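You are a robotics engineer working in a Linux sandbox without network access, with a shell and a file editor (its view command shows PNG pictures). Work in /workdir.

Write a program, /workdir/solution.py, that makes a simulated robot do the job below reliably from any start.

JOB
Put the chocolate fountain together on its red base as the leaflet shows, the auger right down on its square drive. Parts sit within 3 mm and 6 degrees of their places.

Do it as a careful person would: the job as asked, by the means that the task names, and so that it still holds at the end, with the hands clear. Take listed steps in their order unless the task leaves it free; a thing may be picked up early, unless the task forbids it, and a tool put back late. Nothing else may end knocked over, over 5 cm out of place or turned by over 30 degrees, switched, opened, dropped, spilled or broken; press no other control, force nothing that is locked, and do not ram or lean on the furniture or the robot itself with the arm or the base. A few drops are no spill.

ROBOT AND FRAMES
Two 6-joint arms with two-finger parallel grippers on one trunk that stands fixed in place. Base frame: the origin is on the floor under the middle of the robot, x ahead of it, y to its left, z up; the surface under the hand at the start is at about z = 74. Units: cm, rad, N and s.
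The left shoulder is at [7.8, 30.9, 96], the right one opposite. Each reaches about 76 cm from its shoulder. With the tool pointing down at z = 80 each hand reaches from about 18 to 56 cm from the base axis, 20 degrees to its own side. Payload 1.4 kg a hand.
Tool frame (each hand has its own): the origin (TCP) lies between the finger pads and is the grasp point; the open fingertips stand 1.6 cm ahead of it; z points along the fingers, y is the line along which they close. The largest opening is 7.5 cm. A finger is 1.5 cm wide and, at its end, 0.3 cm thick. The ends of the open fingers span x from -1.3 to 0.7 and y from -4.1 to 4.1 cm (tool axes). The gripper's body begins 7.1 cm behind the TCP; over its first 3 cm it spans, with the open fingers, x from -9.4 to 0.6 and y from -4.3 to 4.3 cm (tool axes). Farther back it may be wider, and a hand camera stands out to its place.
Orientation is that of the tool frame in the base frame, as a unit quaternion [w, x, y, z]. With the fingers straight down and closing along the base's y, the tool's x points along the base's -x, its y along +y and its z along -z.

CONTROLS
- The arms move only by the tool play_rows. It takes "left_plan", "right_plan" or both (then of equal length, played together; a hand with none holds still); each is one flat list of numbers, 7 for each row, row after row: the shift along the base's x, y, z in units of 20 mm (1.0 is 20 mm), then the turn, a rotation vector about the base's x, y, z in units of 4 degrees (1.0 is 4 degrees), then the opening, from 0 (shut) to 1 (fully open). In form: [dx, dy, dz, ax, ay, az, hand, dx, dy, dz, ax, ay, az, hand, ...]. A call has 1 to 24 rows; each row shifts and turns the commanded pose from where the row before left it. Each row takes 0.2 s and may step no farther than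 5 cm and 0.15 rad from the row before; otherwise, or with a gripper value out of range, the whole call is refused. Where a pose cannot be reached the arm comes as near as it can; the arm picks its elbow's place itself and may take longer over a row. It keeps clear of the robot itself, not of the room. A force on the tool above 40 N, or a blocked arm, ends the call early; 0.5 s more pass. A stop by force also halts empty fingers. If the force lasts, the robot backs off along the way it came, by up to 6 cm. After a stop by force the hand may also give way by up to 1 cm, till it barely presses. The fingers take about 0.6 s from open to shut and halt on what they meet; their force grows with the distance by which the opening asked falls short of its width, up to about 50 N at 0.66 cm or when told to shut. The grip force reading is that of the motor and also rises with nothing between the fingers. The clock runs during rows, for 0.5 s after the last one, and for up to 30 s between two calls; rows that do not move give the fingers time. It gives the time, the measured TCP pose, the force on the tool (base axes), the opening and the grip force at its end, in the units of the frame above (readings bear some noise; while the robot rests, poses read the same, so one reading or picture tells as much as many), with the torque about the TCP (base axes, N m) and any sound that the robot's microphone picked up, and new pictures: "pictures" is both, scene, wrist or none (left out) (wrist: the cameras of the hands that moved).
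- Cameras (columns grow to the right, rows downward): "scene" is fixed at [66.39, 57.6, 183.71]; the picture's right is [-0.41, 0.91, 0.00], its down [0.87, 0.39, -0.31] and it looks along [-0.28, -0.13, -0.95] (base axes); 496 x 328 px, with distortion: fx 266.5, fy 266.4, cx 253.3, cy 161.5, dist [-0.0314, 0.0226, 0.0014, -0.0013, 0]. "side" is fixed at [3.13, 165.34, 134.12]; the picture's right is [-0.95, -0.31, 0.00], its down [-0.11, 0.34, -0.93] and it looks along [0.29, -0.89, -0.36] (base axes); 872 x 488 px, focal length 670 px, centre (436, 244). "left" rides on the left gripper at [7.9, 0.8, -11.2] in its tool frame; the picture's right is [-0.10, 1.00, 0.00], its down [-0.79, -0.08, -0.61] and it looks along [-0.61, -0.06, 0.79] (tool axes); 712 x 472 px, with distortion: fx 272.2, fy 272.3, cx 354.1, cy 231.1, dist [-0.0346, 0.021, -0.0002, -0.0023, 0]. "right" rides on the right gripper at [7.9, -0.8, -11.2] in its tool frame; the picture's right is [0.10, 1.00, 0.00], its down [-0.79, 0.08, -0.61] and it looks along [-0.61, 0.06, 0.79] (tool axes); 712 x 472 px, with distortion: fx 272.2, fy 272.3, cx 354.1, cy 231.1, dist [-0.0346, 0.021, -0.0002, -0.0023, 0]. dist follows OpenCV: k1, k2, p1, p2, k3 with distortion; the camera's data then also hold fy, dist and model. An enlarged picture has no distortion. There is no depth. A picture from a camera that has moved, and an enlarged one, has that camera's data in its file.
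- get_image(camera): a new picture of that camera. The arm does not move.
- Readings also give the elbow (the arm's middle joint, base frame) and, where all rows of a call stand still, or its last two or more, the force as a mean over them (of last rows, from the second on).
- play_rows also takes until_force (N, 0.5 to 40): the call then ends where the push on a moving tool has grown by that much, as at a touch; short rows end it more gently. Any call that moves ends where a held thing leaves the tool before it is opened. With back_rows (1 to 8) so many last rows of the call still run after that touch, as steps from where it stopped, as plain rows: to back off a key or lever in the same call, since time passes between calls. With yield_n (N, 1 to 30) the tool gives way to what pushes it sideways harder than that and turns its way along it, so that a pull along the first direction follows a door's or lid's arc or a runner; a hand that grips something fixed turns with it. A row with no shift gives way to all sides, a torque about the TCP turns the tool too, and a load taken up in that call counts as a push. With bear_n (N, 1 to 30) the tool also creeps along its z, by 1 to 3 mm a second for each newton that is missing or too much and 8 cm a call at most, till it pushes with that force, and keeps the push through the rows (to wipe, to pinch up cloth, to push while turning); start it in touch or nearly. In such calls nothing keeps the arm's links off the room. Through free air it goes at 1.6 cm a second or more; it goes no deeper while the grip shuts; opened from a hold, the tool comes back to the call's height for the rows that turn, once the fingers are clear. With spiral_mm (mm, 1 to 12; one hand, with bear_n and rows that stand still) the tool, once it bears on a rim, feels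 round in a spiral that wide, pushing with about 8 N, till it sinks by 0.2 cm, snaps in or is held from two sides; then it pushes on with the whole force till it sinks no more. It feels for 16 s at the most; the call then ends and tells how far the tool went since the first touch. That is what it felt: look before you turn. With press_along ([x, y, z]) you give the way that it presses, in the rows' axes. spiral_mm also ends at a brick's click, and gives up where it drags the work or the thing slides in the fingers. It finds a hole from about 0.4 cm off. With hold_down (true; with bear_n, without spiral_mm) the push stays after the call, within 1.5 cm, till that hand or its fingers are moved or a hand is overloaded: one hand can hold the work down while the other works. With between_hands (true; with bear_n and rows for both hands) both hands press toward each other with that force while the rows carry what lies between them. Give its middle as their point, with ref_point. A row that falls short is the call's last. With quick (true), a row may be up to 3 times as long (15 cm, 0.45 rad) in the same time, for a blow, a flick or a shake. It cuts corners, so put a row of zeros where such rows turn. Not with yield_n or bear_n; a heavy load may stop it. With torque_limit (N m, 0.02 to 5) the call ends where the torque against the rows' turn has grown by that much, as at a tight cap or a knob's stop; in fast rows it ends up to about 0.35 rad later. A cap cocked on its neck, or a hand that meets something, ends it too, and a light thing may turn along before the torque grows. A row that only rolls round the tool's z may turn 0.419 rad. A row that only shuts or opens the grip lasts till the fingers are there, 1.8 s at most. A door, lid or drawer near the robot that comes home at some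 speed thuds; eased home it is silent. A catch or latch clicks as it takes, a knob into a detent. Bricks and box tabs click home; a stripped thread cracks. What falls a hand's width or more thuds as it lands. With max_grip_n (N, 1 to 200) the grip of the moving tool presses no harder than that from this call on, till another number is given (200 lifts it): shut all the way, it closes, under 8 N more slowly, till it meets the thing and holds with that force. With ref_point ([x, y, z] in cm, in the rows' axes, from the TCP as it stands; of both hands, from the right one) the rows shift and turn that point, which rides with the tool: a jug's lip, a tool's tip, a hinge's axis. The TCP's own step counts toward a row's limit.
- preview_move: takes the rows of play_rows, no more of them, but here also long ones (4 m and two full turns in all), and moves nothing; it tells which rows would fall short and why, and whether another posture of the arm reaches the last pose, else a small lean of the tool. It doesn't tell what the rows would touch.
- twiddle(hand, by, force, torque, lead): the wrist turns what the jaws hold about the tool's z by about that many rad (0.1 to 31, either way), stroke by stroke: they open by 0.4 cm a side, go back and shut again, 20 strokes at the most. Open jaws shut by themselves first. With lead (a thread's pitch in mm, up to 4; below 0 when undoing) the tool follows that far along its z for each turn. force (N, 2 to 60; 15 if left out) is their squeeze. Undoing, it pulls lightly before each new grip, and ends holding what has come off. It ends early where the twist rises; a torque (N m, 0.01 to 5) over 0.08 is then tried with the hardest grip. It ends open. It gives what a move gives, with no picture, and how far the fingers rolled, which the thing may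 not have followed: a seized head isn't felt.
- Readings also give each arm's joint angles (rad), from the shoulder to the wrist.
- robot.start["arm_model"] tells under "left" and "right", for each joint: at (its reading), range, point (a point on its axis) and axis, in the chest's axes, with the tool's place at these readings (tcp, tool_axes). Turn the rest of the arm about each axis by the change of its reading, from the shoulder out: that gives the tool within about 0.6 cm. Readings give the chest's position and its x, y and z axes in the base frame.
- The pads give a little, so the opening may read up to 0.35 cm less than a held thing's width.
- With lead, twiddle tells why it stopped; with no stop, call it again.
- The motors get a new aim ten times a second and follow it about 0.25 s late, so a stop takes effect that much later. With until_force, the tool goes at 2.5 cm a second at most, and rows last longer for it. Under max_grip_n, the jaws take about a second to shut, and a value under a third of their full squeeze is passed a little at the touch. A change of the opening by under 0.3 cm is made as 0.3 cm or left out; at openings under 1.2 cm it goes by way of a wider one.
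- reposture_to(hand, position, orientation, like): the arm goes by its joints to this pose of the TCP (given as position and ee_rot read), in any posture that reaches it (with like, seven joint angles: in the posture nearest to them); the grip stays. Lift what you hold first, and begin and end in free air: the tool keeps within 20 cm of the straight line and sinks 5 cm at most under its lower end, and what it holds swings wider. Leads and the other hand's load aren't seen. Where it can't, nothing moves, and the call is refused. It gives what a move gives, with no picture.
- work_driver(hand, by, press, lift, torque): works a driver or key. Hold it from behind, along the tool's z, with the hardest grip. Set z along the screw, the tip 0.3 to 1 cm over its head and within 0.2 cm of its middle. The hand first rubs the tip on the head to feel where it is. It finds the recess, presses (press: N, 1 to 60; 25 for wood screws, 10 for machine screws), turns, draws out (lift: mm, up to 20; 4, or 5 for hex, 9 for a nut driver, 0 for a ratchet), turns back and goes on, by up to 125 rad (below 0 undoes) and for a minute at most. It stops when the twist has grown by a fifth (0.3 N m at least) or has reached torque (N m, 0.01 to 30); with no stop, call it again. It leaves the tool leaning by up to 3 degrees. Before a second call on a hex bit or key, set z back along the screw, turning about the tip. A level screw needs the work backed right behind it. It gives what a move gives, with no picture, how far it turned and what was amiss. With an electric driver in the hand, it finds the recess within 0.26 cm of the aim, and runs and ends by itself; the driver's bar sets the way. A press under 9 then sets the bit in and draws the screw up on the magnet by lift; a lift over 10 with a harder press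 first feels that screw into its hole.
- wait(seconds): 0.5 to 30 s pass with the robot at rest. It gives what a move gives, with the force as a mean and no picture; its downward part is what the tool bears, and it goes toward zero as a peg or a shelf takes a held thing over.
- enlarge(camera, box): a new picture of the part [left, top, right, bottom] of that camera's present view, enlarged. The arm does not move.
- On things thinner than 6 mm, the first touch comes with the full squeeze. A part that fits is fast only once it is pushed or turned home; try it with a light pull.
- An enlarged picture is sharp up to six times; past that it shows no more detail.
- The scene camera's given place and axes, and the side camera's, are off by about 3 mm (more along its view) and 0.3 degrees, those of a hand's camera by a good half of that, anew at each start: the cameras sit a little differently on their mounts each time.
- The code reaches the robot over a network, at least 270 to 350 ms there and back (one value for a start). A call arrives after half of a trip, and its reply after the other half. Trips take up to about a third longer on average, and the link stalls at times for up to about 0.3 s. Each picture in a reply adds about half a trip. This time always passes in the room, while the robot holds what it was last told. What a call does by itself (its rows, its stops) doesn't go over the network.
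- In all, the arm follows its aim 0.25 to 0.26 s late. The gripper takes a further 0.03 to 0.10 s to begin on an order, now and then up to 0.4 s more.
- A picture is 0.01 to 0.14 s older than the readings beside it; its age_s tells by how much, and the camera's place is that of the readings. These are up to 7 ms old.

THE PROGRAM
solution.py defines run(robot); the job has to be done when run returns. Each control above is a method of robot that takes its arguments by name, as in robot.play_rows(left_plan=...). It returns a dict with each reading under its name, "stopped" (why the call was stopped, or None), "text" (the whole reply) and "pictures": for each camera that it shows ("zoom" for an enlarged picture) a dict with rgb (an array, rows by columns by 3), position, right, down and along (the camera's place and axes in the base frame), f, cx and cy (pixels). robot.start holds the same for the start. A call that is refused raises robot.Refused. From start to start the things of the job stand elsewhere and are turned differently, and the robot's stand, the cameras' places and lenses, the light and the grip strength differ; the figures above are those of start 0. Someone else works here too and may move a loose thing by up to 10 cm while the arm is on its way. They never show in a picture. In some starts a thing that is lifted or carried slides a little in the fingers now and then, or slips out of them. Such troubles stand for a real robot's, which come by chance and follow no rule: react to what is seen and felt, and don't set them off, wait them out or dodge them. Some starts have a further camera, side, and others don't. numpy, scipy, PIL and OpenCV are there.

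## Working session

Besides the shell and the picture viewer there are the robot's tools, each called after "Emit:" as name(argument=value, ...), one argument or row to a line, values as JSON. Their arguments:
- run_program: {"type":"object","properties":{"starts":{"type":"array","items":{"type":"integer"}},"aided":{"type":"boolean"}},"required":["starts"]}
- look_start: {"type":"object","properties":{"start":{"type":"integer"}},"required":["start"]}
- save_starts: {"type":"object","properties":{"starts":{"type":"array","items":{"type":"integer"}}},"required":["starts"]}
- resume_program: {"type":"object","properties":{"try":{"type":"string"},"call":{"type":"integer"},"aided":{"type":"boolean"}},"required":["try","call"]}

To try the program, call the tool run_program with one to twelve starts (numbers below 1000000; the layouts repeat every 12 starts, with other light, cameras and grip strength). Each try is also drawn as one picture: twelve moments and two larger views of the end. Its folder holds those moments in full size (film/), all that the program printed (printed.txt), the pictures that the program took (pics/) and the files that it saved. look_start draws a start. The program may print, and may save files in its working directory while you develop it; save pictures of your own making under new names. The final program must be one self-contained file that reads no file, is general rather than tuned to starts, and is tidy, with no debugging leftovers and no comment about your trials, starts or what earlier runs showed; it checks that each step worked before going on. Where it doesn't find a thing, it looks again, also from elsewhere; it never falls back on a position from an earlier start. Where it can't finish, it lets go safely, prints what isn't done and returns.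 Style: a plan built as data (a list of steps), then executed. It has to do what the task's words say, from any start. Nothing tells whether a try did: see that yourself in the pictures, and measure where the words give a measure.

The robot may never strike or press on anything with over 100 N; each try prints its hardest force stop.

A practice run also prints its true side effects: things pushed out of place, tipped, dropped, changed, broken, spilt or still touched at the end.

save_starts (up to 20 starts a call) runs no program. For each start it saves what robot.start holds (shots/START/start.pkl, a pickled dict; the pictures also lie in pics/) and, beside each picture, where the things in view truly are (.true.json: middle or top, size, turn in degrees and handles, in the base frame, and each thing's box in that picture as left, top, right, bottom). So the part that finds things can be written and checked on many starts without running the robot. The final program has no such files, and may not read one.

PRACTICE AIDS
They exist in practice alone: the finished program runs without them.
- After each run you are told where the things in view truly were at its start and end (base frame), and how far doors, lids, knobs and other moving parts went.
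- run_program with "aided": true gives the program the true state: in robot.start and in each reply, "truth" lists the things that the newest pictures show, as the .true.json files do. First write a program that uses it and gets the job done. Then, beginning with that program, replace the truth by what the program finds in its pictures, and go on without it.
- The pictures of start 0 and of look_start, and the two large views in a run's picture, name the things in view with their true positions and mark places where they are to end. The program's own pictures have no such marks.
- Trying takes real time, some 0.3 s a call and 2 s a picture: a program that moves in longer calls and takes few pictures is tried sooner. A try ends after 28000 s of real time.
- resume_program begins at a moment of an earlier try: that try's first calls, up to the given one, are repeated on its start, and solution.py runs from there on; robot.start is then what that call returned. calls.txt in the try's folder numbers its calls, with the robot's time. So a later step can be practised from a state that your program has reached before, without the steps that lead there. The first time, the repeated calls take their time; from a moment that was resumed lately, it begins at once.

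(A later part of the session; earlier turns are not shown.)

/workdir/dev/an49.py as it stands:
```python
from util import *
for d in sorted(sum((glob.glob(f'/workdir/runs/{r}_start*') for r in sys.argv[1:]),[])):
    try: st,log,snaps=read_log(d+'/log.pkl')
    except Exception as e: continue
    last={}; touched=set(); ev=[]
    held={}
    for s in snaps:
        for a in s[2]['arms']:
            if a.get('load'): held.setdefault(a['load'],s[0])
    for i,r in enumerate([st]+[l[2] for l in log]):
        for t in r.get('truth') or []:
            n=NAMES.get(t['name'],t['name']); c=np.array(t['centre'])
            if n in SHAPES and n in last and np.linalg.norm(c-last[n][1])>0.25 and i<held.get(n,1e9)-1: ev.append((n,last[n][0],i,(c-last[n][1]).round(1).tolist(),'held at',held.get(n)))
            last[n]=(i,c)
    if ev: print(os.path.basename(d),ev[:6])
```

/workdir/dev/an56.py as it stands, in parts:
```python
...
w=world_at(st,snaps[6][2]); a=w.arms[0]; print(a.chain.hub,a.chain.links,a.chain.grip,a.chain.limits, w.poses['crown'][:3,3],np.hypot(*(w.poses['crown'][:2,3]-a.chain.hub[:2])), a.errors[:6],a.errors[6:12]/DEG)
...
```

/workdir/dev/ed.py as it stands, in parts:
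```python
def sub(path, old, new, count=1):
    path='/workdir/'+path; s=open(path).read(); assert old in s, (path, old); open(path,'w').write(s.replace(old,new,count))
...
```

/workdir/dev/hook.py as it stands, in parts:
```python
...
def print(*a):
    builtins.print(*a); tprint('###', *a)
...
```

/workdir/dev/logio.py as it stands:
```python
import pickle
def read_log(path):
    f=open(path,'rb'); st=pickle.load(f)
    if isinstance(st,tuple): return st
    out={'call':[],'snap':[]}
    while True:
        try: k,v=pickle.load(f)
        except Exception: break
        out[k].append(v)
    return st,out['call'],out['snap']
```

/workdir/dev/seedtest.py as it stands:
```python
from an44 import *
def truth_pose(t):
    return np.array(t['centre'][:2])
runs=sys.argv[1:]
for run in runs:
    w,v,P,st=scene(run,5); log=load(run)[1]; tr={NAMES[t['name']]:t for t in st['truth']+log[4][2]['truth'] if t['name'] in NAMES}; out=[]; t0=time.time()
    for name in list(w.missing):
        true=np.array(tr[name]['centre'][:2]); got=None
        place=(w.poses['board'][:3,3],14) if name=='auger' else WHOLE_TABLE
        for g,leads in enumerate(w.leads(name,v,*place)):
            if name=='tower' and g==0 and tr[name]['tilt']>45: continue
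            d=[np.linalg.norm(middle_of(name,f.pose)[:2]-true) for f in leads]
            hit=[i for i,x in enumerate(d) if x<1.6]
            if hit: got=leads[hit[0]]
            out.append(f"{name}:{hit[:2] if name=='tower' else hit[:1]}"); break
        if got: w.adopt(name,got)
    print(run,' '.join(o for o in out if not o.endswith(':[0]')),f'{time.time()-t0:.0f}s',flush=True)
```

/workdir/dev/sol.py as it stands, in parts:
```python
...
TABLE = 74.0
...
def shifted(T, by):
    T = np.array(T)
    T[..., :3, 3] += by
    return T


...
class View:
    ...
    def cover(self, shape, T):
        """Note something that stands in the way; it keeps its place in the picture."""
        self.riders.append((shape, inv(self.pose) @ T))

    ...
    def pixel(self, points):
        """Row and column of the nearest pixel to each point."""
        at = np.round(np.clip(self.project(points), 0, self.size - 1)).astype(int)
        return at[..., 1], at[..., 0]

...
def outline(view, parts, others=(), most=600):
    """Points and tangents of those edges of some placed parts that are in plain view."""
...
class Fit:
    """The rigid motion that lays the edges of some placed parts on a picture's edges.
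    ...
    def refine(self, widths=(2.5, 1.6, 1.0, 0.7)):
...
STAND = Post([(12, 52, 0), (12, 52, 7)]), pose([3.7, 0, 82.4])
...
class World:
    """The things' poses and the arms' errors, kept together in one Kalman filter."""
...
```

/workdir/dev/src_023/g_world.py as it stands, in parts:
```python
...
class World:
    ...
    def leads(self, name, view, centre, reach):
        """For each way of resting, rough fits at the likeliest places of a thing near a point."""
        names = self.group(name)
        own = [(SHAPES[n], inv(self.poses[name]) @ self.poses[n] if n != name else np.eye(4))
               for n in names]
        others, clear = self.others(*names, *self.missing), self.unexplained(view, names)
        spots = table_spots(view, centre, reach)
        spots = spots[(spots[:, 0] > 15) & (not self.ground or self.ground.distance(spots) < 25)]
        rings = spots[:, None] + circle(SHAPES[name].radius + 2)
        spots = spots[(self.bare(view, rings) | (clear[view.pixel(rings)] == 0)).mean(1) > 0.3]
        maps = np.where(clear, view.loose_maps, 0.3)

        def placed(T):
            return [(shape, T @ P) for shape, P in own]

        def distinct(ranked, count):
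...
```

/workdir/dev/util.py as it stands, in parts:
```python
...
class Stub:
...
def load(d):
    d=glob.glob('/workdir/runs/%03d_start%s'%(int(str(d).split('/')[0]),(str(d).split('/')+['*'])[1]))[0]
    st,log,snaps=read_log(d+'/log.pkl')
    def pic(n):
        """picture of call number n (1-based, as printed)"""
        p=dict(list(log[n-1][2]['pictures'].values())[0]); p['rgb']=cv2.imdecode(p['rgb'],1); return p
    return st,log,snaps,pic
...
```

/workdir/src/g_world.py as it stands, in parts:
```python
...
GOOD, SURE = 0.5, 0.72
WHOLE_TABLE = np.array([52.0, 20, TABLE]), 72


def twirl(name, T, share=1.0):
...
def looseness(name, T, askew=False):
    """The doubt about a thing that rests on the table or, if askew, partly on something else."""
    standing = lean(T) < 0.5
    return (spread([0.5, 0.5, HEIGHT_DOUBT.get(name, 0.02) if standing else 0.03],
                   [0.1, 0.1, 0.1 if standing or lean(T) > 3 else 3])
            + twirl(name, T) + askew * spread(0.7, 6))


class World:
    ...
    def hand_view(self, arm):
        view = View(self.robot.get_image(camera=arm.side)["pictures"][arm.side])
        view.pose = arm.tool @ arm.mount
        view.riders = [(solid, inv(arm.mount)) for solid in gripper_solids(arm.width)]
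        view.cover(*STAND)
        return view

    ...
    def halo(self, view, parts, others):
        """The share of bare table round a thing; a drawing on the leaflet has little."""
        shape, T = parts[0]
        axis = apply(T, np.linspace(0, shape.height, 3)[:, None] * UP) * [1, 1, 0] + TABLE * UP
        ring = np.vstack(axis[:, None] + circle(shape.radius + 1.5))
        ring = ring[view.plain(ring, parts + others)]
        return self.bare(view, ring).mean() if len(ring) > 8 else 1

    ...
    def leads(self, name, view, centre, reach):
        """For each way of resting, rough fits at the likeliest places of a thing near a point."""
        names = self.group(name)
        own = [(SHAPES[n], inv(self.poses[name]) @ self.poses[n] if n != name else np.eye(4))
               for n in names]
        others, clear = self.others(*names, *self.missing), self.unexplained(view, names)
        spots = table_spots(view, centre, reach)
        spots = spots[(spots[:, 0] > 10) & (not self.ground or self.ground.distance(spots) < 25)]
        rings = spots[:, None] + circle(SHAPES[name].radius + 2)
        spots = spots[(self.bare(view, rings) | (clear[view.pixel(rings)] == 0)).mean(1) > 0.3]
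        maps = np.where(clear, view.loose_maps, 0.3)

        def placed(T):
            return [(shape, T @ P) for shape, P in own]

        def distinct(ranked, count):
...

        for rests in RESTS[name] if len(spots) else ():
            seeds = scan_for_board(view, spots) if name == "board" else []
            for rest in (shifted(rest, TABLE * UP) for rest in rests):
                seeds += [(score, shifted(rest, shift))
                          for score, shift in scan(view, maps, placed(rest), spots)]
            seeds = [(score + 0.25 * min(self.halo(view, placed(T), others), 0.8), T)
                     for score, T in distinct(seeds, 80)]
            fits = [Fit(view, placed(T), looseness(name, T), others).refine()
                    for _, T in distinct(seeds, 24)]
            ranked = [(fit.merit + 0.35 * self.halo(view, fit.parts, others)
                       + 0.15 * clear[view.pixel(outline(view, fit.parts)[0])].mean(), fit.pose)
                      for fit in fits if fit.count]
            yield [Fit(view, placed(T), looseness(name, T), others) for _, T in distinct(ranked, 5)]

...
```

```bash
cd /workdir; PYTHONPATH=dev python3 - <<'EOF'
from ed import *
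sub('src/g_world.py','spots[:, 0] > 10','spots[:, 0] > 15')
sub('src/g_world.py','view.cover(*STAND)','view.cover(*BEHIND)',2)
sub('src/g_world.py','WHOLE_TABLE = np.array([52.0, 20, TABLE]), 72\n','WHOLE_TABLE = np.array([52.0, 20, TABLE]), 72\nBEHIND = STAND[0], shifted(STAND[1], [1.5, 0, 0])\n')
sub('src/g_world.py','''            fits = [Fit(view, placed(T), looseness(name, T), others).refine()
                    for _, T in distinct(seeds, 24)]
            ranked = [(fit.merit + 0.35 * self.halo(view, fit.parts, others)
                       + 0.15 * clear[view.pixel(outline(view, fit.parts)[0])].mean(), fit.pose)
                      for fit in fits if fit.count]
''','''            fits = [(score, Fit(view, placed(T), looseness(name, T), others).refine())
                    for score, T in distinct(seeds, 24)]
            ranked = [(score + fit.merit + 0.25 * self.halo(view, fit.parts, others)
                       + 0.15 * clear[view.pixel(outline(view, fit.parts)[0])].mean(), fit.pose)
                      for score, fit in fits if fit.count]
''')
s=open('/workdir/src/g_world.py').read().replace('BEHIND','OVERHANG'); open('/workdir/src/g_world.py','w').write(s)
sub('dev/seedtest.py','x<1.6','x<2.2')
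EOF
python3 build.py dev/hook.py; cd dev; export OMP_NUM_THREADS=1; (timeout 560 python3 seedtest.py 23/88 23/84 23/93 23/176 17/8 19/140 20/152 21/164 18/128 > /tmp/s1.txt 2>&1 &) ; timeout 560 python3 seedtest.py 23/94 20/52 22/51 21/67 22/74 22/79 18/31 18/34 19/42 19/40 > /tmp/s2.txt 2>&1; sleep 30; cat /tmp/s1.txt /tmp/s2.txt
```

```text
23/88  5s
23/84  5s
23/93 tower:[1] 5s
23/176 tower:[0, 1] 12s
17/8 tower:[0, 1] 13s
19/140 tower:[0, 1] 13s
20/152 tower:[1, 2] 14s
21/164 tower:[2, 3] 14s
23/94  5s
20/52 tower:[1] 5s
22/51 tower:[] 5s
21/67 auger:[4] 5s
22/74  5s
22/79 auger:[2] 6s
18/31  5s
18/34  5s
19/42 auger:[1] 6s
19/40  5s
```

Emit:
run_program(
  starts=[96,97,98,99,100,101,102,103,188,105,106,107],
  aided=true,
)

```text
start 96: the program ran to its end; ended at 660 s after 437 calls; force stops 0; side effects: none; picture: runs/024_start96/film.png
truly, at the start (base frame, cm): fountain base middle [38.1, 51.8, 79.1], turned -83.0 degrees; fountain bowl middle [35.5, 72.9, 76.1], turned -176.0 degrees; fountain auger middle [27.3, 23.1, 83.2], turned -87.0 degrees; fountain tower middle [22.8, 52.8, 81.7], turned -172.0 degrees; large fountain tier middle [40.7, 34.6, 75.6], turned -90.0 degrees; middle fountain tier middle [48.8, 14.4, 75.6], turned -132.0 degrees; small fountain tier middle [58.2, 49.8, 75.6], turned -110.0 degrees; fountain crown middle [52.2, 83.7, 75.3], turned -61.0 degrees; peg board middle [27.0, 28.1, 75.1], turned -87.0 degrees
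truly, at the end (base frame, cm): fountain base middle [38.1, 51.8, 79.1], turned -83.0 degrees; fountain bowl middle [38.5, 51.8, 83.1], turned 159.0 degrees; fountain auger middle [38.5, 51.9, 91.0], turned 7.0 degrees; fountain tower middle [38.5, 51.9, 89.1], turned 115.0 degrees; large fountain tier middle [38.5, 51.9, 86.9], turned -115.0 degrees; middle fountain tier middle [38.6, 51.9, 90.1], turned -77.0 degrees; small fountain tier middle [38.6, 51.9, 93.1], turned -108.0 degrees; fountain crown middle [38.5, 51.8, 97.1], turned -29.0 degrees; press barrel middle [28.5, -66.0, 79.0], turned -90.0 degrees
real 1131s calls 437 cpu 70 {'play_rows': 650, 'get_image': 205, 'enlarge': 31, 'wait': 152}

start 97: the program ran to its end; ended at 652 s after 404 calls; force stops 0; side effects: none; picture: runs/024_start97/film.png
truly, at the start (base frame, cm): fountain base middle [39.4, 45.4, 79.1], turned -92.0 degrees; fountain bowl middle [30.4, 72.4, 76.1], turned -60.0 degrees; fountain auger middle [29.4, 15.2, 83.2], turned -85.0 degrees; fountain tower middle [26.4, 44.2, 81.7], turned -3.0 degrees; large fountain tier middle [47.8, 27.0, 75.6], turned -76.0 degrees; middle fountain tier middle [43.0, 4.1, 75.6], turned 27.0 degrees; small fountain tier middle [52.1, 60.4, 75.6], turned -82.0 degrees; fountain crown middle [54.1, 41.2, 75.3], turned 168.0 degrees; peg board middle [28.9, 20.1, 75.1], turned -85.0 degrees
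truly, at the end (base frame, cm): fountain base middle [39.4, 45.4, 79.1], turned -92.0 degrees; fountain bowl middle [39.9, 45.4, 83.1], turned -80.0 degrees; fountain auger middle [39.9, 45.3, 91.0], turned -3.0 degrees; fountain tower middle [39.9, 45.4, 89.1], turned -33.0 degrees; large fountain tier middle [40.0, 45.4, 86.9], turned -26.0 degrees; middle fountain tier middle [40.0, 45.5, 90.1], turned 82.0 degrees; small fountain tier middle [40.0, 45.4, 93.1], turned -67.0 degrees; fountain crown middle [40.0, 45.4, 97.1], turned 93.0 degrees; press barrel middle [28.5, -71.0, 79.0], turned -90.0 degrees; press piston middle [28.5, -60.0, 75.5], turned -90.0 degrees
bowl: the bowl has been moved
real 1143s calls 404 cpu 91 {'play_rows': 662, 'get_image': 199, 'enlarge': 25, 'wait': 150}

start 98: the program ran to its end; ended at 662 s after 422 calls; force stops 0; side effects: none; picture: runs/024_start98/film.png
truly, at the start (base frame, cm): fountain base middle [48.0, 9.7, 79.1], turned -132.0 degrees; fountain bowl middle [64.5, 26.2, 76.1], turned 38.0 degrees; fountain auger middle [22.9, -8.3, 83.2], turned -146.0 degrees; fountain tower middle [29.9, -6.7, 82.7], turned -142.0 degrees; large fountain tier middle [55.5, -18.7, 75.6], turned 54.0 degrees; middle fountain tier middle [36.3, -24.3, 75.6], turned -126.0 degrees; small fountain tier middle [64.1, -6.4, 75.6], turned -42.0 degrees; fountain crown middle [76.1, 10.3, 75.3], turned 43.0 degrees; peg board middle [27.0, -5.4, 75.1], turned -146.0 degrees
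truly, at the end (base frame, cm): fountain base middle [48.0, 9.7, 79.1], turned -132.0 degrees; fountain bowl middle [48.3, 9.4, 83.1], turned 13.0 degrees; fountain auger middle [48.3, 9.4, 91.0], turned -132.0 degrees; fountain tower middle [48.3, 9.5, 89.1], turned -108.0 degrees; large fountain tier middle [48.4, 9.5, 86.9], turned 108.0 degrees; middle fountain tier middle [48.4, 9.5, 90.1], turned -91.0 degrees; small fountain tier middle [48.3, 9.5, 93.1], turned -22.0 degrees; fountain crown middle [84.8, 7.1, 75.3], turned 48.0 degrees; star die middle [-18.0, -66.8, 77.1], turned -135.0 degrees; leaflet middle [-1.5, -93.2, 87.3], turned -135.0 degrees; barrel seal middle [-21.6, -54.8, 74.2], turned -135.0 degrees; parts block middle [-21.6, -70.4, 75.5], turned -135.0 degrees
bowl: the crown has been moved
crown: the crown cannot be taken as it seems to lie
crown: the crown cannot be taken as it seems to lie
crown: the crown cannot be taken as it seems to lie
crown: the crown cannot be taken as it seems to lie
crown: the crown cannot be taken as it seems to lie
crown: the crown cannot be taken as it seems to lie
crown: the crown cannot be taken as it seems to lie
crown: the crown cannot be taken as it seems to lie
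crown: the crown cannot be taken as it seems to lie
crown: the crown cannot be taken as it seems to lie
crown: the crown cannot be taken as it seems to lie
crown: the crown cannot be taken as it seems to lie
Not fitted: crown (too many setbacks)
real 1122s calls 422 cpu 60 {'play_rows': 661, 'get_image': 199, 'enlarge': 50, 'wait': 142}

start 99: the program ran to its end; ended at 794 s after 474 calls; force stops 0; side effects: none; picture: runs/024_start99/film.png
truly, at the start (base frame, cm): fountain base middle [51.5, 6.5, 79.1], turned -137.0 degrees; fountain bowl middle [66.6, 25.4, 76.1], turned -53.0 degrees; fountain auger middle [25.8, -5.8, 83.2], turned -138.0 degrees; fountain tower middle [43.3, 17.0, 81.7], turned -29.0 degrees; large fountain tier middle [41.3, -15.1, 75.6], turned -130.0 degrees; middle fountain tier middle [34.6, -35.8, 75.6], turned -20.0 degrees; small fountain tier middle [66.3, -7.0, 75.6], turned 131.0 degrees; fountain crown middle [72.9, 3.8, 75.3], turned 77.0 degrees; peg board middle [29.5, -2.5, 75.1], turned -138.0 degrees
truly, at the end (base frame, cm): fountain base middle [51.5, 6.5, 79.1], turned -137.0 degrees; fountain bowl middle [51.8, 6.2, 83.1], turned -74.0 degrees; fountain auger middle [51.8, 6.2, 91.0], turned -139.0 degrees; fountain tower middle [51.8, 6.2, 89.1], turned -35.0 degrees; large fountain tier middle [51.9, 6.3, 86.9], turned -107.0 degrees; middle fountain tier middle [51.9, 6.3, 90.1], turned 57.0 degrees; small fountain tier middle [51.8, 6.2, 93.1], turned 146.0 degrees; fountain crown middle [51.8, 6.2, 97.1], turned 62.0 degrees; star die middle [-18.0, -66.8, 77.1], turned -135.0 degrees; leaflet middle [-1.5, -93.2, 87.3], turned -135.0 degrees; parts block middle [-21.6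, -70.4, 75.5], turned -135.0 degrees
   STOPPED 291 stopped in row 7 (right hand): the held thing left the tool; the comma
middle: the middle is not where it was
real 1365s calls 474 cpu 86 {'play_rows': 815, 'get_image': 232, 'enlarge': 24, 'wait': 194}

start 100: the program ran to its end; ended at 623 s after 406 calls; force stops 0; side effects: none; picture: runs/024_start100/film.png
truly, at the start (base frame, cm): fountain base middle [37.8, 45.4, 79.1], turned -86.0 degrees; fountain bowl middle [32.5, 70.1, 76.1], turned -86.0 degrees; fountain auger middle [29.2, 16.7, 83.2], turned -90.0 degrees; fountain tower middle [30.1, 22.1, 82.7], turned -106.0 degrees; large fountain tier middle [42.0, 28.0, 75.6], turned -91.0 degrees; middle fountain tier middle [56.9, 10.4, 75.6], turned 120.0 degrees; small fountain tier middle [57.9, 55.4, 75.6], turned -106.0 degrees; fountain crown middle [58.5, 71.1, 75.3], turned 85.0 degrees; peg board middle [29.2, 21.7, 75.1], turned -90.0 degrees
truly, at the end (base frame, cm): fountain base middle [37.8, 45.4, 79.1], turned -86.0 degrees; fountain bowl middle [38.2, 45.5, 83.1], turned -120.0 degrees; fountain auger middle [38.3, 45.5, 91.0], turned 3.0 degrees; fountain tower middle [38.3, 45.5, 89.1], turned -31.0 degrees; large fountain tier middle [38.3, 45.6, 86.9], turned -136.0 degrees; middle fountain tier middle [38.3, 45.6, 90.1], turned 170.0 degrees; small fountain tier middle [38.3, 45.5, 93.1], turned -56.0 degrees; fountain crown middle [38.2, 45.5, 97.1], turned 70.0 degrees; press barrel middle [28.5, -71.0, 79.0], turned -90.0 degrees; press piston middle [28.5, -60.0, 75.5], turned -90.0 degrees; barrel seal middle [28.5, -49.0, 74.2], turned -90.0 degrees
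real 1096s calls 406 cpu 65 {'play_rows': 617, 'get_image': 196, 'enlarge': 53, 'wait': 141}

start 101: the program ran to its end; ended at 769 s after 483 calls; force stops 0; side effects: none; picture: runs/024_start101/film.png
truly, at the start (base frame, cm): fountain base middle [51.1, 6.6, 79.1], turned -137.0 degrees; fountain bowl middle [64.0, 25.0, 76.1], turned -135.0 degrees; fountain auger middle [25.0, -8.8, 83.2], turned -144.0 degrees; fountain tower middle [37.3, 11.7, 81.7], turned -160.0 degrees; large fountain tier middle [49.6, -18.9, 75.6], turned -144.0 degrees; middle fountain tier middle [30.4, -26.8, 75.6], turned -23.0 degrees; small fountain tier middle [71.6, 8.7, 75.6], turned 52.0 degrees; fountain crown middle [59.9, -4.0, 75.3], turned -38.0 degrees; peg board middle [29.0, -5.9, 75.1], turned -144.0 degrees
truly, at the end (base frame, cm): fountain base middle [51.1, 6.6, 79.1], turned -137.0 degrees; fountain bowl middle [51.4, 6.2, 83.1], turned -166.0 degrees; fountain auger middle [51.4, 6.2, 91.0], turned -137.0 degrees; fountain tower middle [51.5, 6.2, 89.1], turned -159.0 degrees; large fountain tier middle [51.5, 6.2, 86.9], turned -124.0 degrees; middle fountain tier middle [51.5, 6.2, 90.1], turned 11.0 degrees; small fountain tier middle [51.5, 6.2, 93.1], turned 67.0 degrees; fountain crown middle [51.5, 6.2, 97.1], turned -83.0 degrees; star die middle [-18.0, -66.8, 77.1], turned -135.0 degrees; parts block middle [-21.6, -70.4, 75.5], turned -135.0 degrees; leaflet middle [-1.5, -93.2, 87.3], turned -135.0 degrees
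real 1331s calls 483 cpu 69 {'play_rows': 778, 'get_image': 231, 'enlarge': 37, 'wait': 200}

start 102: the program ran to its end; ended at 756 s after 454 calls; force stops 0; side effects: none; picture: runs/024_start102/film.png
truly, at the start (base frame, cm): fountain base middle [51.9, 10.7, 79.1], turned 39.0 degrees; fountain bowl middle [67.6, 28.7, 76.1], turned -38.0 degrees; fountain auger middle [27.9, -6.1, 83.2], turned -137.0 degrees; fountain tower middle [35.1, 4.7, 82.7], turned 51.0 degrees; large fountain tier middle [46.0, -13.8, 75.6], turned 53.0 degrees; middle fountain tier middle [32.3, -24.1, 75.6], turned -140.0 degrees; small fountain tier middle [66.8, -5.7, 75.6], turned -74.0 degrees; fountain crown middle [77.7, 12.2, 75.3], turned 136.0 degrees; peg board middle [31.6, -2.6, 75.1], turned -137.0 degrees
truly, at the end (base frame, cm): fountain base middle [51.9, 10.7, 79.1], turned 39.0 degrees; fountain bowl middle [51.7, 11.0, 83.1], turned -58.0 degrees; fountain auger middle [51.7, 11.0, 91.0], turned -142.0 degrees; fountain tower middle [51.8, 11.0, 89.1], turned 66.0 degrees; large fountain tier middle [51.8, 11.0, 86.9], turned 83.0 degrees; middle fountain tier middle [51.8, 11.0, 90.1], turned -99.0 degrees; small fountain tier middle [51.8, 11.0, 93.1], turned -56.0 degrees; fountain crown middle [51.8, 10.9, 97.1], turned 133.0 degrees; star die middle [-18.0, -66.8, 77.1], turned -135.0 degrees; leaflet middle [-1.5, -93.2, 87.3], turned -135.0 degrees
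real 1199s calls 454 cpu 62 {'play_rows': 702, 'get_image': 212, 'enlarge': 40, 'wait': 165}

start 103: the program ran to its end; ended at 700 s after 437 calls; force stops 0; side effects: none; picture: runs/024_start103/film.png
truly, at the start (base frame, cm): fountain base middle [50.8, 9.1, 79.1], turned -153.0 degrees; fountain bowl middle [65.5, 29.1, 76.1], turned 169.0 degrees; fountain auger middle [25.7, -5.8, 83.2], turned -132.0 degrees; fountain tower middle [36.5, -10.5, 81.7], turned -136.0 degrees; large fountain tier middle [46.0, -18.9, 75.6], turned -39.0 degrees; middle fountain tier middle [31.0, -32.0, 75.6], turned -162.0 degrees; small fountain tier middle [69.0, -0.3, 75.6], turned -9.0 degrees; fountain crown middle [79.7, 19.5, 75.3], turned 136.0 degrees; peg board middle [29.1, -2.1, 75.1], turned -132.0 degrees
truly, at the end (base frame, cm): fountain base middle [50.8, 9.1, 79.1], turned -153.0 degrees; fountain bowl middle [51.0, 8.7, 83.1], turned 143.0 degrees; fountain auger middle [51.0, 8.6, 91.0], turned -63.0 degrees; fountain tower middle [51.1, 8.6, 89.1], turned -106.0 degrees; large fountain tier middle [51.1, 8.6, 86.9], turned -14.0 degrees; middle fountain tier middle [51.1, 8.6, 90.1], turned -122.0 degrees; small fountain tier middle [51.1, 8.7, 93.1], turned 1.0 degrees; fountain crown middle [51.1, 8.6, 97.1], turned 158.0 degrees; leaflet middle [-1.5, -93.2, 87.3], turned -135.0 degrees; parts block middle [-21.6, -70.4, 75.5], turned -135.0 degrees
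real 1186s calls 437 cpu 75 {'play_rows': 710, 'get_image': 201, 'enlarge': 24, 'wait': 153}

start 188: the program ran to its end; ended at 864 s after 527 calls; force stops 0; side effects: none; picture: runs/024_start188/film.png
truly, at the start (base frame, cm): fountain base middle [46.9, 8.8, 79.1], turned -134.0 degrees; fountain bowl middle [65.7, 29.3, 76.1], turned 164.0 degrees; fountain auger middle [27.2, -6.2, 83.2], turned -164.0 degrees; fountain tower middle [33.1, -24.3, 76.2], turned 177.0 degrees; large fountain tier middle [54.5, -17.1, 75.6], turned 119.0 degrees; middle fountain tier middle [24.2, -22.1, 75.6], turned 136.0 degrees; small fountain tier middle [68.8, 2.8, 75.6], turned -6.0 degrees; fountain crown middle [79.8, 19.3, 75.3], turned -39.0 degrees; peg board middle [32.0, -4.9, 75.1], turned -164.0 degrees
truly, at the end (base frame, cm): fountain base middle [46.9, 8.8, 79.1], turned -134.0 degrees; fountain bowl middle [47.2, 8.6, 83.1], turned 139.0 degrees; fountain auger middle [47.3, 8.5, 91.0], turned -135.0 degrees; fountain tower middle [47.3, 8.6, 89.1], turned 34.0 degrees; large fountain tier middle [47.3, 8.6, 86.9], turned 155.0 degrees; middle fountain tier middle [47.3, 8.6, 90.1], turned -160.0 degrees; small fountain tier middle [47.3, 8.6, 93.1], turned -6.0 degrees; fountain crown middle [47.3, 8.6, 97.1], turned -56.0 degrees; star die middle [-18.0, -66.8, 77.1], turned -135.0 degrees; leaflet middle [-1.5, -93.2, 87.3], turned -135.0 degrees; parts block middle [-21.6, -70.4, 75.5], turned -135.0 degrees
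bowl: the crown has been moved
auger: the tower has been moved
real 1439s calls 527 cpu 103 {'play_rows': 809, 'get_image': 228, 'enlarge': 102, 'wait': 175}

start 105: the program ran to its end; ended at 682 s after 435 calls; force stops 0; side effects: none; picture: runs/024_start105/film.png
truly, at the start (base frame, cm): fountain base middle [40.2, 46.8, 79.1], turned -85.0 degrees; fountain bowl middle [38.3, 78.7, 76.1], turned -77.0 degrees; fountain auger middle [33.2, 16.6, 83.2], turned -91.0 degrees; fountain tower middle [31.0, 23.3, 82.7], turned -71.0 degrees; large fountain tier middle [52.9, 27.9, 75.6], turned -117.0 degrees; middle fountain tier middle [53.1, 9.6, 75.6], turned -76.0 degrees; small fountain tier middle [58.9, 50.2, 75.6], turned -63.0 degrees; fountain crown middle [58.2, 78.1, 75.3], turned 77.0 degrees; peg board middle [33.3, 21.6, 75.1], turned -91.0 degrees
truly, at the end (base frame, cm): fountain base middle [40.2, 46.8, 79.1], turned -85.0 degrees; fountain bowl middle [40.7, 46.9, 83.1], turned -112.0 degrees; fountain auger middle [40.7, 46.9, 91.0], turned 5.0 degrees; fountain tower middle [40.7, 46.9, 89.1], turned 3.0 degrees; large fountain tier middle [40.8, 46.9, 86.9], turned -121.0 degrees; middle fountain tier middle [40.8, 46.9, 90.1], turned -26.0 degrees; small fountain tier middle [40.8, 46.9, 93.1], turned -93.0 degrees; fountain crown middle [40.8, 46.9, 97.1], turned 64.0 degrees
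real 1138s calls 435 cpu 65 {'play_rows': 662, 'get_image': 207, 'enlarge': 25, 'wait': 163}

start 106: the program ran to its end; ended at 799 s after 479 calls; force stops 0; side effects: none; picture: runs/024_start106/film.png
truly, at the start (base frame, cm): fountain base middle [51.1, 6.9, 79.1], turned -136.0 degrees; fountain bowl middle [63.6, 27.8, 76.1], turned -84.0 degrees; fountain auger middle [26.9, -7.4, 83.2], turned -160.0 degrees; fountain tower middle [41.0, 17.0, 81.7], turned 178.0 degrees; large fountain tier middle [48.6, -17.8, 75.6], turned 52.0 degrees; middle fountain tier middle [36.9, -30.7, 75.6], turned 127.0 degrees; small fountain tier middle [63.9, -3.8, 75.6], turned 174.0 degrees; fountain crown middle [73.0, 8.0, 75.3], turned -134.0 degrees; peg board middle [31.6, -5.7, 75.1], turned -160.0 degrees
truly, at the end (base frame, cm): fountain base middle [51.1, 6.9, 79.1], turned -136.0 degrees; fountain bowl middle [51.4, 6.6, 83.1], turned -109.0 degrees; fountain auger middle [51.4, 6.6, 91.0], turned -137.0 degrees; fountain tower middle [51.5, 6.6, 89.1], turned 165.0 degrees; large fountain tier middle [51.5, 6.6, 86.9], turned 72.0 degrees; middle fountain tier middle [51.6, 6.5, 90.1], turned 165.0 degrees; small fountain tier middle [51.5, 6.6, 93.1], turned 164.0 degrees; fountain crown middle [51.5, 6.6, 97.1], turned 151.0 degrees; leaflet middle [-1.5, -93.2, 87.3], turned -135.0 degrees
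bowl: the crown is out of reach for that grasp
tower: the tower has slid in the fingers
real 1367s calls 479 cpu 79 {'play_rows': 810, 'get_image': 231, 'enlarge': 40, 'wait': 187}

start 107: the program ran to its end; ended at 838 s after 503 calls; force stops 0; side effects: none; picture: runs/024_start107/film.png
truly, at the start (base frame, cm): fountain base middle [53.6, 8.4, 79.1], turned 137.0 degrees; fountain bowl middle [69.0, 24.9, 76.1], turned -146.0 degrees; fountain auger middle [24.4, -9.0, 83.2], turned -134.0 degrees; fountain tower middle [34.1, 10.3, 81.7], turned -176.0 degrees; large fountain tier middle [51.6, -16.4, 75.6], turned -138.0 degrees; middle fountain tier middle [40.1, -26.7, 75.6], turned -126.0 degrees; small fountain tier middle [64.3, -7.7, 75.6], turned -155.0 degrees; fountain crown middle [71.4, 0.7, 75.3], turned -75.0 degrees; peg board middle [27.9, -5.4, 75.1], turned -134.0 degrees
truly, at the end (base frame, cm): fountain base middle [53.6, 8.4, 79.1], turned 137.0 degrees; fountain bowl middle [53.4, 8.1, 83.1], turned -166.0 degrees; fountain auger middle [53.4, 8.1, 91.0], turned -133.0 degrees; fountain tower middle [53.4, 8.0, 89.1], turned -167.0 degrees; large fountain tier middle [53.4, 8.0, 86.9], turned -139.0 degrees; middle fountain tier middle [53.4, 8.0, 90.1], turned -86.0 degrees; small fountain tier middle [53.4, 8.1, 93.1], turned -135.0 degrees; fountain crown middle [53.4, 8.0, 97.1], turned 25.0 degrees; star die middle [-18.0, -66.8, 77.1], turned -135.0 degrees; leaflet middle [-1.5, -93.2, 87.3], turned -135.0 degrees; barrel seal middle [-21.6, -54.8, 74.2], turned -135.0 degrees; parts block middle [-21.6, -70.4, 75.5], turned -135.0 degrees
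tower: the tower has slid in the fingers
real 1458s calls 503 cpu 80 {'play_rows': 864, 'get_image': 246, 'enlarge': 40, 'wait': 210}
```

```bash
cd /workdir; grep -v "carry" runs/024_start98/trace.txt | sed -n 10,30p | cut -c1-230; cd dev; cat an56.py; python3 - <<'EOF'
from util import *
st=load('24/98')[0]; w=World(Stub(st)); a=w.arms[0]
print(a.chain.hub,a.chain.links,a.chain.grip,a.chain.limits,a.chain.signs)
EOF
```

```text
  hunt 18 tower True 3.1s [(30, -6, 0.84)] err[0.58, 0.22, -0.34] tilt 0.1/0
  hunt 19 crown True 3.1s [(77, 11, 0.91)] err[0.57, 0.32, 0.05] tilt 0.0/0
take 19 t=18 crown left t44 c10.1 w0.65
  glance 22 2.5s base:0.98/20 bowl:0.71/205 large:0.70/98 middle:0.70/83 small:0.72/74 board:0.95/82 auger:0.74/63 tower:0.64/77 crown:0.84/20
  look 24 l w7.51 [62.1, 19.2, 90.6] corr [0.4, 0.66, -0.86] 2.47deg bowl:0.88/340 small:0.80/157 large:0.82/146 crown:0.74/134 base:0.89/62
  glance 26 1.9s base:0.79/36 bowl:0.74/235 large:0.70/98 middle:0.70/83 small:0.00/0 board:0.80/52 auger:0.74/63 tower:0.64/77 crown:0.80/51
  look 28 l w7.51 [59.9, 10.1, 91.8] corr [0.03, -0.06, -0.03] 0.15deg bowl:0.81/392 small:0.83/169 crown:0.73/131
chase 32 t=64 crown scene 
  hunt 33 crown True 2.7s [(85, 7, 0.88)] err[0.59, 0.32, 0.05] tilt 0.0/0
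  glance 33 4.7s base:0.97/19 bowl:0.74/207 large:0.70/98 middle:0.70/83 small:0.73/74 board:0.94/82 auger:0.75/63 tower:0.64/77 crown:0.18/36
### bowl: the crown has been moved
take 33 t=64 bowl left t38 c1.6 w3.3
  glance 37 1.9s base:0.86/55 bowl:0.81/98 large:0.70/98 middle:0.72/83 small:0.72/74 board:0.94/82 auger:0.74/63 tower:0.65/77 crown:0.76/51
  look 39 l w5.51 [63.4, 26.7, 81.7] corr [-0.01, -0.16, -0.12] 0.19deg bowl:0.79/532 crown:0.80/108
  look 42 l w5.51 [64.2, 26.7, 78.6] corr [0.06, 0.1, -0.0] 0.01deg bowl:0.76/569 crown:0.82/93
  look 48 l w5.51 [64.7, 26.6, 76.4] corr [0.03, 0.03, -0.03] 0.05deg bowl:0.75/519 crown:0.85/44
  look 52 l w3.16 [63.6, 26.8, 77.2] corr [0.0, -0.02, 0.0] 0.04deg bowl:0.74/522 crown:0.79/84
      held bowl off seat [14.91, 17.2, -6.23] moved [-0.01, 0.08, 0.04] 0.8deg err[0.41, 0.43, 0.12] tilt 2.1/2 | err[0.52, 0.31, 0.0]
seat 52 t=96 left bowl
  glance 54 4.4s base:0.97/28 large:0.70/98 middle:0.70/83 small:0.72/74 board:0.92/54 auger:0.75/63 tower:0.62/77 crown:0.77/51
  look 56 l w3.16 [39.0, 14.5, 89.4] corr [-0.06, 0.1, -0.32] 0.13deg bowl:0.74/527 tower:0.80/113 middle:0.81/85 board:0.96/79
from util import *
st,log,snaps,pic=load('20/51')
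w=world_at(st,snaps[6][2]); a=w.arms[0]; print(a.chain.hub,a.chain.links,a.chain.grip,a.chain.limits, w.poses['crown'][:3,3],np.hypot(*(w.poses['crown'][:2,3]-a.chain.hub[:2])), a.errors[:6],a.errors[6:12]/DEG)
a0=Arm(Stub(st),'left')
step=STEPS['crown']
for arm in (a0,a):
  for tilt in (38,44,50,55,60,65,70,75):
    g=step.spares[0]._replace(tilts=(tilt,)); s=step._replace(grips=[g]); far=0; farS=0
    for d in np.arange(70,84,.2):
        T=pose([*(arm.chain.hub[:2]+d*np.array([np.cos(-.3),np.sin(-.3)])),74])
        if np.isfinite(grasp_costs(arm,s,T,{'base':pose([30,70,74])})).any(): far=d
        gr=(T@grasps_of(s)[0]).reshape(-1,4,4)
        if arm.solve(gr)[1].max()>0: farS=d
    print(tilt,round(far,1),round(farS,1), room(arm,gr[:1],2.15,{},[])[1])
[ 6.   29.99 96.01] [[ 2.   -0.    0.  ]
 [ 0.    0.   26.4 ]
 [24.5  -0.    6.  ]
 [ 7.41  0.   -0.  ]] [ 4.4  -0.   16.63] [[-2.58 -1.54  0.03 -1.54  0.03 -2.06]
 [ 3.02  2.06  3.05  1.54  3.11  2.06]] [-1.  1.  1.  1.  1. -1.]
```

```bash
cd /workdir; cd dev; python3 an49.py 024 | cut -c1-250; cd ..; grep -v "carry" runs/024_start188/trace.txt | grep -B7 -A3 "###" | cut -c1-230; grep -h "chase" -A1 runs/024_*/trace.txt | grep -v "^--" | cut -c1-170 | head -60
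```

```text
024_start188 [('crown', 45, 46, [-4.8, -1.9, 0.1], 'held at', 80), ('crown', 46, 47, [-2.5, -0.9, -0.1], 'held at', 80)]
024_start97 [('bowl', 23, 24, [0.0, -8.7, 0.0], 'held at', 40)]
024_start98 [('crown', 30, 31, [5.4, -2.0, 0.0], 'held at', None), ('crown', 31, 32, [3.3, -1.2, 0.0], 'held at', None)]
  look 43 l w7.5 [63.4, 16.5, 91.3] corr [-0.02, -0.12, -0.21] 0.28deg bowl:0.80/420 small:0.76/163 crown:0.65/133
chase 47 t=95 crown scene 
  hunt 62 crown False 31.6s [(77, 29, 0.08), (78, 11, 0.03), (75, 21, 0.06), (77, 16, 0.03), (84, 22, 0.04), (78, 28, 0.06), (88, 22, 0.03), (78, 11, 0.03), (78, 18, 0.03), (69, 20, 0.0), (68, 22, 0.32), (70, 21, 0.33), (73, 23, 0
  glance 62 33.8s base:0.93/34 bowl:0.78/202 large:0.72/98 middle:0.70/82 small:0.70/43 board:0.99/94 auger:0.86/61 crown:0.03/48 tower:0.60/59
  look 64 l w2.16 [72.7, 19.2, 79.9] corr [-0.42, 0.11, -0.05] 0.35deg bowl:0.76/481 crown:0.04/219
chase 64 t=107 crown None  True
  hunt 64 crown True 4.9s [(73, 17, 0.59), (87, 13, 0.31), (86, 9, 0.32), (84, 14, 0.22), (89, 16, 0.27), (73, 16, 0.46), (75, 14, 0.36), (86, 13, 0.29), (72, 17, 0.43), (87, 9, 0.33), (71, 15, 0.44), (71, 17, 0.41), (70, 19, 0.36
### bowl: the crown has been moved
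take 66 t=115 crown left t38 c8.2 w0.65
  glance 69 1.5s base:0.97/24 bowl:0.79/208 large:0.72/98 middle:0.70/82 small:0.72/34 board:0.99/94 auger:0.81/61 crown:0.77/41 tower:0.64/59
  look 71 l w2.16 [66.0, 17.9, 80.3] corr [-0.02, 0.06, 0.2] 0.19deg bowl:0.73/424 crown:0.71/219 small:0.91/45
--
  look 136 l w3.14 [46.8, 8.6, 83.2] corr [-0.03, -0.0, -0.04] 0.06deg bowl:0.71/500 board:0.91/103 base:0.89/61
      held bowl off seat [0.03, -0.0, -0.12] moved [-0.0, 0.0, 0.0] 0.0deg err[-0.04, -0.06, -0.16] tilt 0.2/0 | err[-0.06, -0.07, 0.01]
inspect 139 t=227 left bowl
  look 141 l w5.54 [47.0, 8.5, 90.7] corr [0.05, -0.0, 0.11] 0.11deg bowl:0.76/456 large:0.74/129
chase 143 t=232 tower scene 
  hunt 149 tower True 12.1s [(32, -21, 0.3), (32, -18, 0.31), (30, -15, 0.2), (33, -14, 0.13), (34, -25, 0.19), (31, -17, 0.77)] err[-0.2, 0.08, 0.03] tilt 94.4/94
  glance 149 14.9s base:0.77/90 large:0.71/94 middle:0.72/78 small:0.75/74 board:0.99/64 auger:0.85/61 tower:0.49/54
### auger: the tower has been moved
  glance 151 1.3s base:0.79/91 large:0.71/93 middle:0.69/82 small:0.74/74 board:0.99/64 auger:0.85/61 tower:0.65/59 crown:0.00/0
  look 153 l w5.54 [44.9, 8.7, 91.6] corr [0.04, 0.0, -0.03] 0.05deg bowl:0.77/442 large:0.74/154 board:0.97/71 tower:0.66/24
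read_turn 153 t=242 left  drive [47.12, 8.47, 82.71]  
--
      held crown off seat [0.02, -0.04, 0.04] moved [0.01, 0.0, -0.01] 0.1deg err[-0.08, 0.08, 0.02] tilt 0.2/1 | err[-0.15, 0.08, 0.04]
inspect 522 t=849 right crown
  look 524 r w7.5 [46.1, 7.8, 104.9] corr [0.04, -0.03, 0.03] 0.05deg crown:0.79/263 small:0.83/128 auger:0.89/32
park 524 t=850 left
park 524 t=850 right
park 527 t=864 left
park 527 t=864 right
### real 1439s calls 527 cpu 103 {'play_rows': 809, 'get_image': 228, 'enlarge': 102, 'wait': 175}
chase 21 t=42 tower scene 
  hunt 22 tower True 2.9s [(30, 22, 0.85)] err[-0.41, -0.22, -0.12] tilt 0.1/0
chase 26 t=52 tower scene 
  hunt 36 tower False 21.9s [(26, 15, 0.22), (19, 20, 0.13), (32, 16, 0.1), (19, 10, 0.1), (38, 15, 0.05), (31, 14, 0.33), (22, 24, 0.19), (22, 21, 0.19), (40, 14, 0.23),
chase 32 t=64 tower scene 
  hunt 33 tower True 2.6s [(35, 5, 0.79)] err[0.11, -0.0, -0.53] tilt 0.0/0
chase 47 t=95 crown scene 
  hunt 62 crown False 31.6s [(77, 29, 0.08), (78, 11, 0.03), (75, 21, 0.06), (77, 16, 0.03), (84, 22, 0.04), (78, 28, 0.06), (88, 22, 0.03), (78, 11, 0.03), (78, 18, 0.03
chase 64 t=107 crown None  True
  hunt 64 crown True 4.9s [(73, 17, 0.59), (87, 13, 0.31), (86, 9, 0.32), (84, 14, 0.22), (89, 16, 0.27), (73, 16, 0.46), (75, 14, 0.36), (86, 13, 0.29), (72, 17, 0.43), 
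chase 143 t=232 tower scene 
  hunt 149 tower True 12.1s [(32, -21, 0.3), (32, -18, 0.31), (30, -15, 0.2), (33, -14, 0.13), (34, -25, 0.19), (31, -17, 0.77)] err[-0.2, 0.08, 0.03] tilt 94.4/94
chase 25 t=51 bowl scene 
  hunt 26 bowl True 2.6s [(31, 64, 0.88)] err[0.4, 0.46, -0.05] tilt 0.0/0
chase 32 t=64 crown scene 
  hunt 33 crown True 2.7s [(85, 7, 0.88)] err[0.59, 0.32, 0.05] tilt 0.0/0
```

```bash
cd /workdir; grep "tower" runs/024_start188/trace.txt | head -12 | cut -c1-330; grep -m12 hunt runs/024_start100/trace.txt | cut -c1-250;  grep -v "carry" runs/024_start106/trace.txt | grep -B6 -A3 "###" | cut -c1-200 | head -40
```

```text
  hunt 22 tower False 33.5s [(76, 21, 0.28), (33, -21, 0.28), (32, -18, 0.33), (84, -10, 0.25), (84, 2, 0.32), (36, -31, 0.34), (31, -17, 0.41), (89, -14, 0.35), (12, -47, 0.35), (31, -19, 0.33)] 
  hunt 33 tower True 36.3s [(32, -19, 0.33), (31, -19, 0.42), (24, -3, 0.24), (24, -5, 0.28), (84, -10, 0.25), (84, -10, 0.28), (60, 24, 0.27), (61, 23, 0.33), (86, -12, 0.23), (86, -12, 0.3), (36, -31, 0.36), (36, -30, 0.39), (31, -17, 0.39), (31, -17, 0.75)] err[-0.2, 0.1, 0.06] tilt 94.6/94
  glance 37 3.2s base:0.89/53 bowl:0.82/115 large:0.72/98 middle:0.69/82 small:0.75/74 board:0.99/94 auger:0.82/61 crown:0.00/0 tower:0.66/59
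  glance 41 3.2s base:0.98/18 bowl:0.78/228 large:0.72/98 middle:0.70/82 small:0.00/0 board:0.99/94 auger:0.86/61 crown:0.80/50 tower:0.63/59
  glance 62 33.8s base:0.93/34 bowl:0.78/202 large:0.72/98 middle:0.70/82 small:0.70/43 board:0.99/94 auger:0.86/61 crown:0.03/48 tower:0.60/59
  glance 69 1.5s base:0.97/24 bowl:0.79/208 large:0.72/98 middle:0.70/82 small:0.72/34 board:0.99/94 auger:0.81/61 crown:0.77/41 tower:0.64/59
  glance 84 2.3s base:0.86/48 bowl:0.78/228 large:0.72/88 middle:0.68/82 small:0.75/74 board:0.99/34 auger:0.00/0 tower:0.67/46
  glance 97 1.9s base:0.87/53 bowl:0.83/83 large:0.72/98 middle:0.69/82 small:0.75/74 board:0.99/94 auger:0.85/61 tower:0.65/59 crown:0.85/45
  glance 113 2.5s base:0.98/24 large:0.72/98 middle:0.69/82 small:0.75/74 board:0.97/76 auger:0.82/61 tower:0.64/59 crown:0.85/45
  look 115 l w3.14 [37.4, 13.0, 89.7] corr [-0.06, 0.02, -0.12] 0.23deg bowl:0.69/500 board:0.96/149 tower:0.71/42 auger:0.57/32
  glance 117 2.5s base:0.00/0 large:0.72/98 middle:0.71/77 small:0.75/74 board:0.99/74 auger:0.81/61 tower:0.55/56 crown:0.00/14
chase 143 t=232 tower scene 
  hunt 6 base True 4.0s [(38, 45, 0.92)] err[-0.39, -0.18, 0.0] tilt 0.0/0
  hunt 7 bowl True 4.1s [(32, 70, 0.72)] err[-0.4, -0.23, -0.06] tilt 0.1/0
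  hunt 8 large True 2.6s [(42, 28, 0.89)] err[-0.37, -0.24, -0.0] tilt 0.0/0
  hunt 9 middle True 2.5s [(57, 10, 0.91)] err[-0.39, -0.24, 0.0] tilt 0.0/0
  hunt 10 small True 2.4s [(57, 55, 0.89)] err[-0.41, -0.19, -0.0] tilt 0.1/0
  hunt 11 board True 2.3s [(29, 21, 0.85)] err[-0.39, -0.21, 0.06] tilt 0.0/0 yaw 180
  hunt 17 auger True 20.7s [(29, 17, 0.58), (29, 25, 0.29), (29, 13, 0.27), (36, 20, 0.24), (27, 19, 0.26), (30, 21, 0.28)] err[-0.43, -0.17, -0.0] tilt 0.1/0 yaw -90
  hunt 18 tower True 5.6s [(30, 22, 0.82)] err[-0.37, -0.23, -0.3] tilt 0.1/0
  hunt 19 crown True 4.2s [(58, 71, 0.86)] err[-0.44, -0.24, 0.05] tilt 0.0/0
  hunt 22 tower True 2.9s [(30, 22, 0.85)] err[-0.41, -0.22, -0.12] tilt 0.1/0
  hunt 36 tower False 21.9s [(26, 15, 0.22), (19, 20, 0.13), (32, 16, 0.1), (19, 10, 0.1), (38, 15, 0.05), (31, 14, 0.33), (22, 24, 0.19), (22, 21, 0.19), (40, 14, 0.23), (29, 15, 0.37)] 
  glance 26 2.3s base:0.90/22 bowl:0.76/275 large:0.71/121 middle:0.76/94 small:0.78/68 board:0.95/116 auger:0.74/76 tower:0.00/0 crown:0.00/0
  look 28 l w7.5 [57.8, 15.1, 93.4] corr [-1.18, -0.22, 0.13] 4.67deg bowl:0.87/162 small:0.72/162 large:0.78/163 crown:0.65/131 base:0.86/124
  glance 30 3.2s base:0.81/20 bowl:0.77/275 large:0.72/116 middle:0.76/94 small:0.77/26 board:0.93/66 auger:0.72/76 tower:0.69/101 crown:0.72/52
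  look 32 l w7.5 [54.6, 8.3, 90.9] corr [-0.08, -0.07, 0.35] 0.52deg bowl:0.68/398 small:0.79/164 crown:0.67/133 base:0.99/81
  glance 35 3.7s base:0.91/37 bowl:0.76/275 large:0.72/120 middle:0.76/94 small:0.77/89 board:0.94/116 auger:0.73/76 tower:0.00/0 crown:0.00/0
  look 38 l w7.5 [70.1, 9.0, 82.6] corr [0.19, 0.18, 0.67] 1.27deg crown:0.77/264 small:0.70/213
### bowl: the crown is out of reach for that grasp
take 40 t=68 crown left t38 c9.4 w0.65
  glance 44 2.4s base:0.98/19 bowl:0.77/275 large:0.72/120 middle:0.76/94 small:0.78/35 board:0.94/116 auger:0.81/75 tower:0.84/33 crown:0.72/43
  look 46 l w2.1 [65.6, 7.7, 81.3] corr [0.16, -0.05, 0.26] 0.55deg crown:0.75/219 base:0.89/97 small:0.94/44
--
  look 178 l w5.96 [39.0, 17.2, 86.6] corr [0.03, 0.0, -0.03] 0.03deg tower:0.79/325 bowl:0.69/267 large:0.78/173 board:0.89/93 auger:0.56/59 base:0.89/44 crown:0.61/34
  look 181 l w5.96 [39.4, 16.9, 84.8] corr [-0.05, -0.02, -0.11] 0.04deg tower:0.81/333 bowl:0.67/195 large:0.78/174 board:0.84/93 base:0.84/49 auger:0.60/44 crown:0.64/32
  look 185 l w3.47 [39.2, 16.8, 87.1] corr [0.04, 0.01, 0.06] 0.01deg tower:0.80/299 bowl:0.68/248 large:0.78/174 board:0.92/93 base:0.90/47 crown:0.62/37
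      held tower off seat [-11.51, 10.01, -7.12] moved [-0.76, -0.27, -2.13] 3.5deg err[-0.98, -0.32, -0.04] tilt 3.2/3 | err[-0.98, -0.29, 0.01]
lower 185 t=302 left [39.93, 16.75, 74.02]
  look 192 l w5.96 [38.9, 16.9, 93.5] corr [-0.02, -0.02, 0.03] 0.18deg bowl:0.68/460 tower:0.73/213 auger:0.69/189 large:0.82/173 board:0.98/50 base:0.80/38 crown:0.72/32
### tower: the tower has slid in the fingers
take 192 t=313 tower left t51 c1.0 w3.8
  glance 195 2.1s base:0.67/343 large:0.71/121 middle:0.77/94 small:0.79/76 board:0.95/120 crown:0.82/57 tower:0.83/17
  look 197 l w5.96 [38.7, 17.3, 91.1] corr [0.02, 0.03, -0.04] 0.06deg bowl:0.68/360 tower:0.80/288 large:0.80/172 auger:0.64/138 board:0.91/70 base:0.90/41 crown:0.74/35
--
inspect 475 t=787 left crown
  look 477 l w7.5 [49.5, 6.9, 105.0] corr [0.0, -0.0, 0.02] 0.08deg crown:0.77/260 small:0.82/145 auger:0.87/34
park 477 t=788 left
park 479 t=799 right
park 479 t=799 left
park 479 t=799 right
### real 1367s calls 479 cpu 79 {'play_rows': 810, 'get_image': 231, 'enlarge': 40, 'wait': 187}
```

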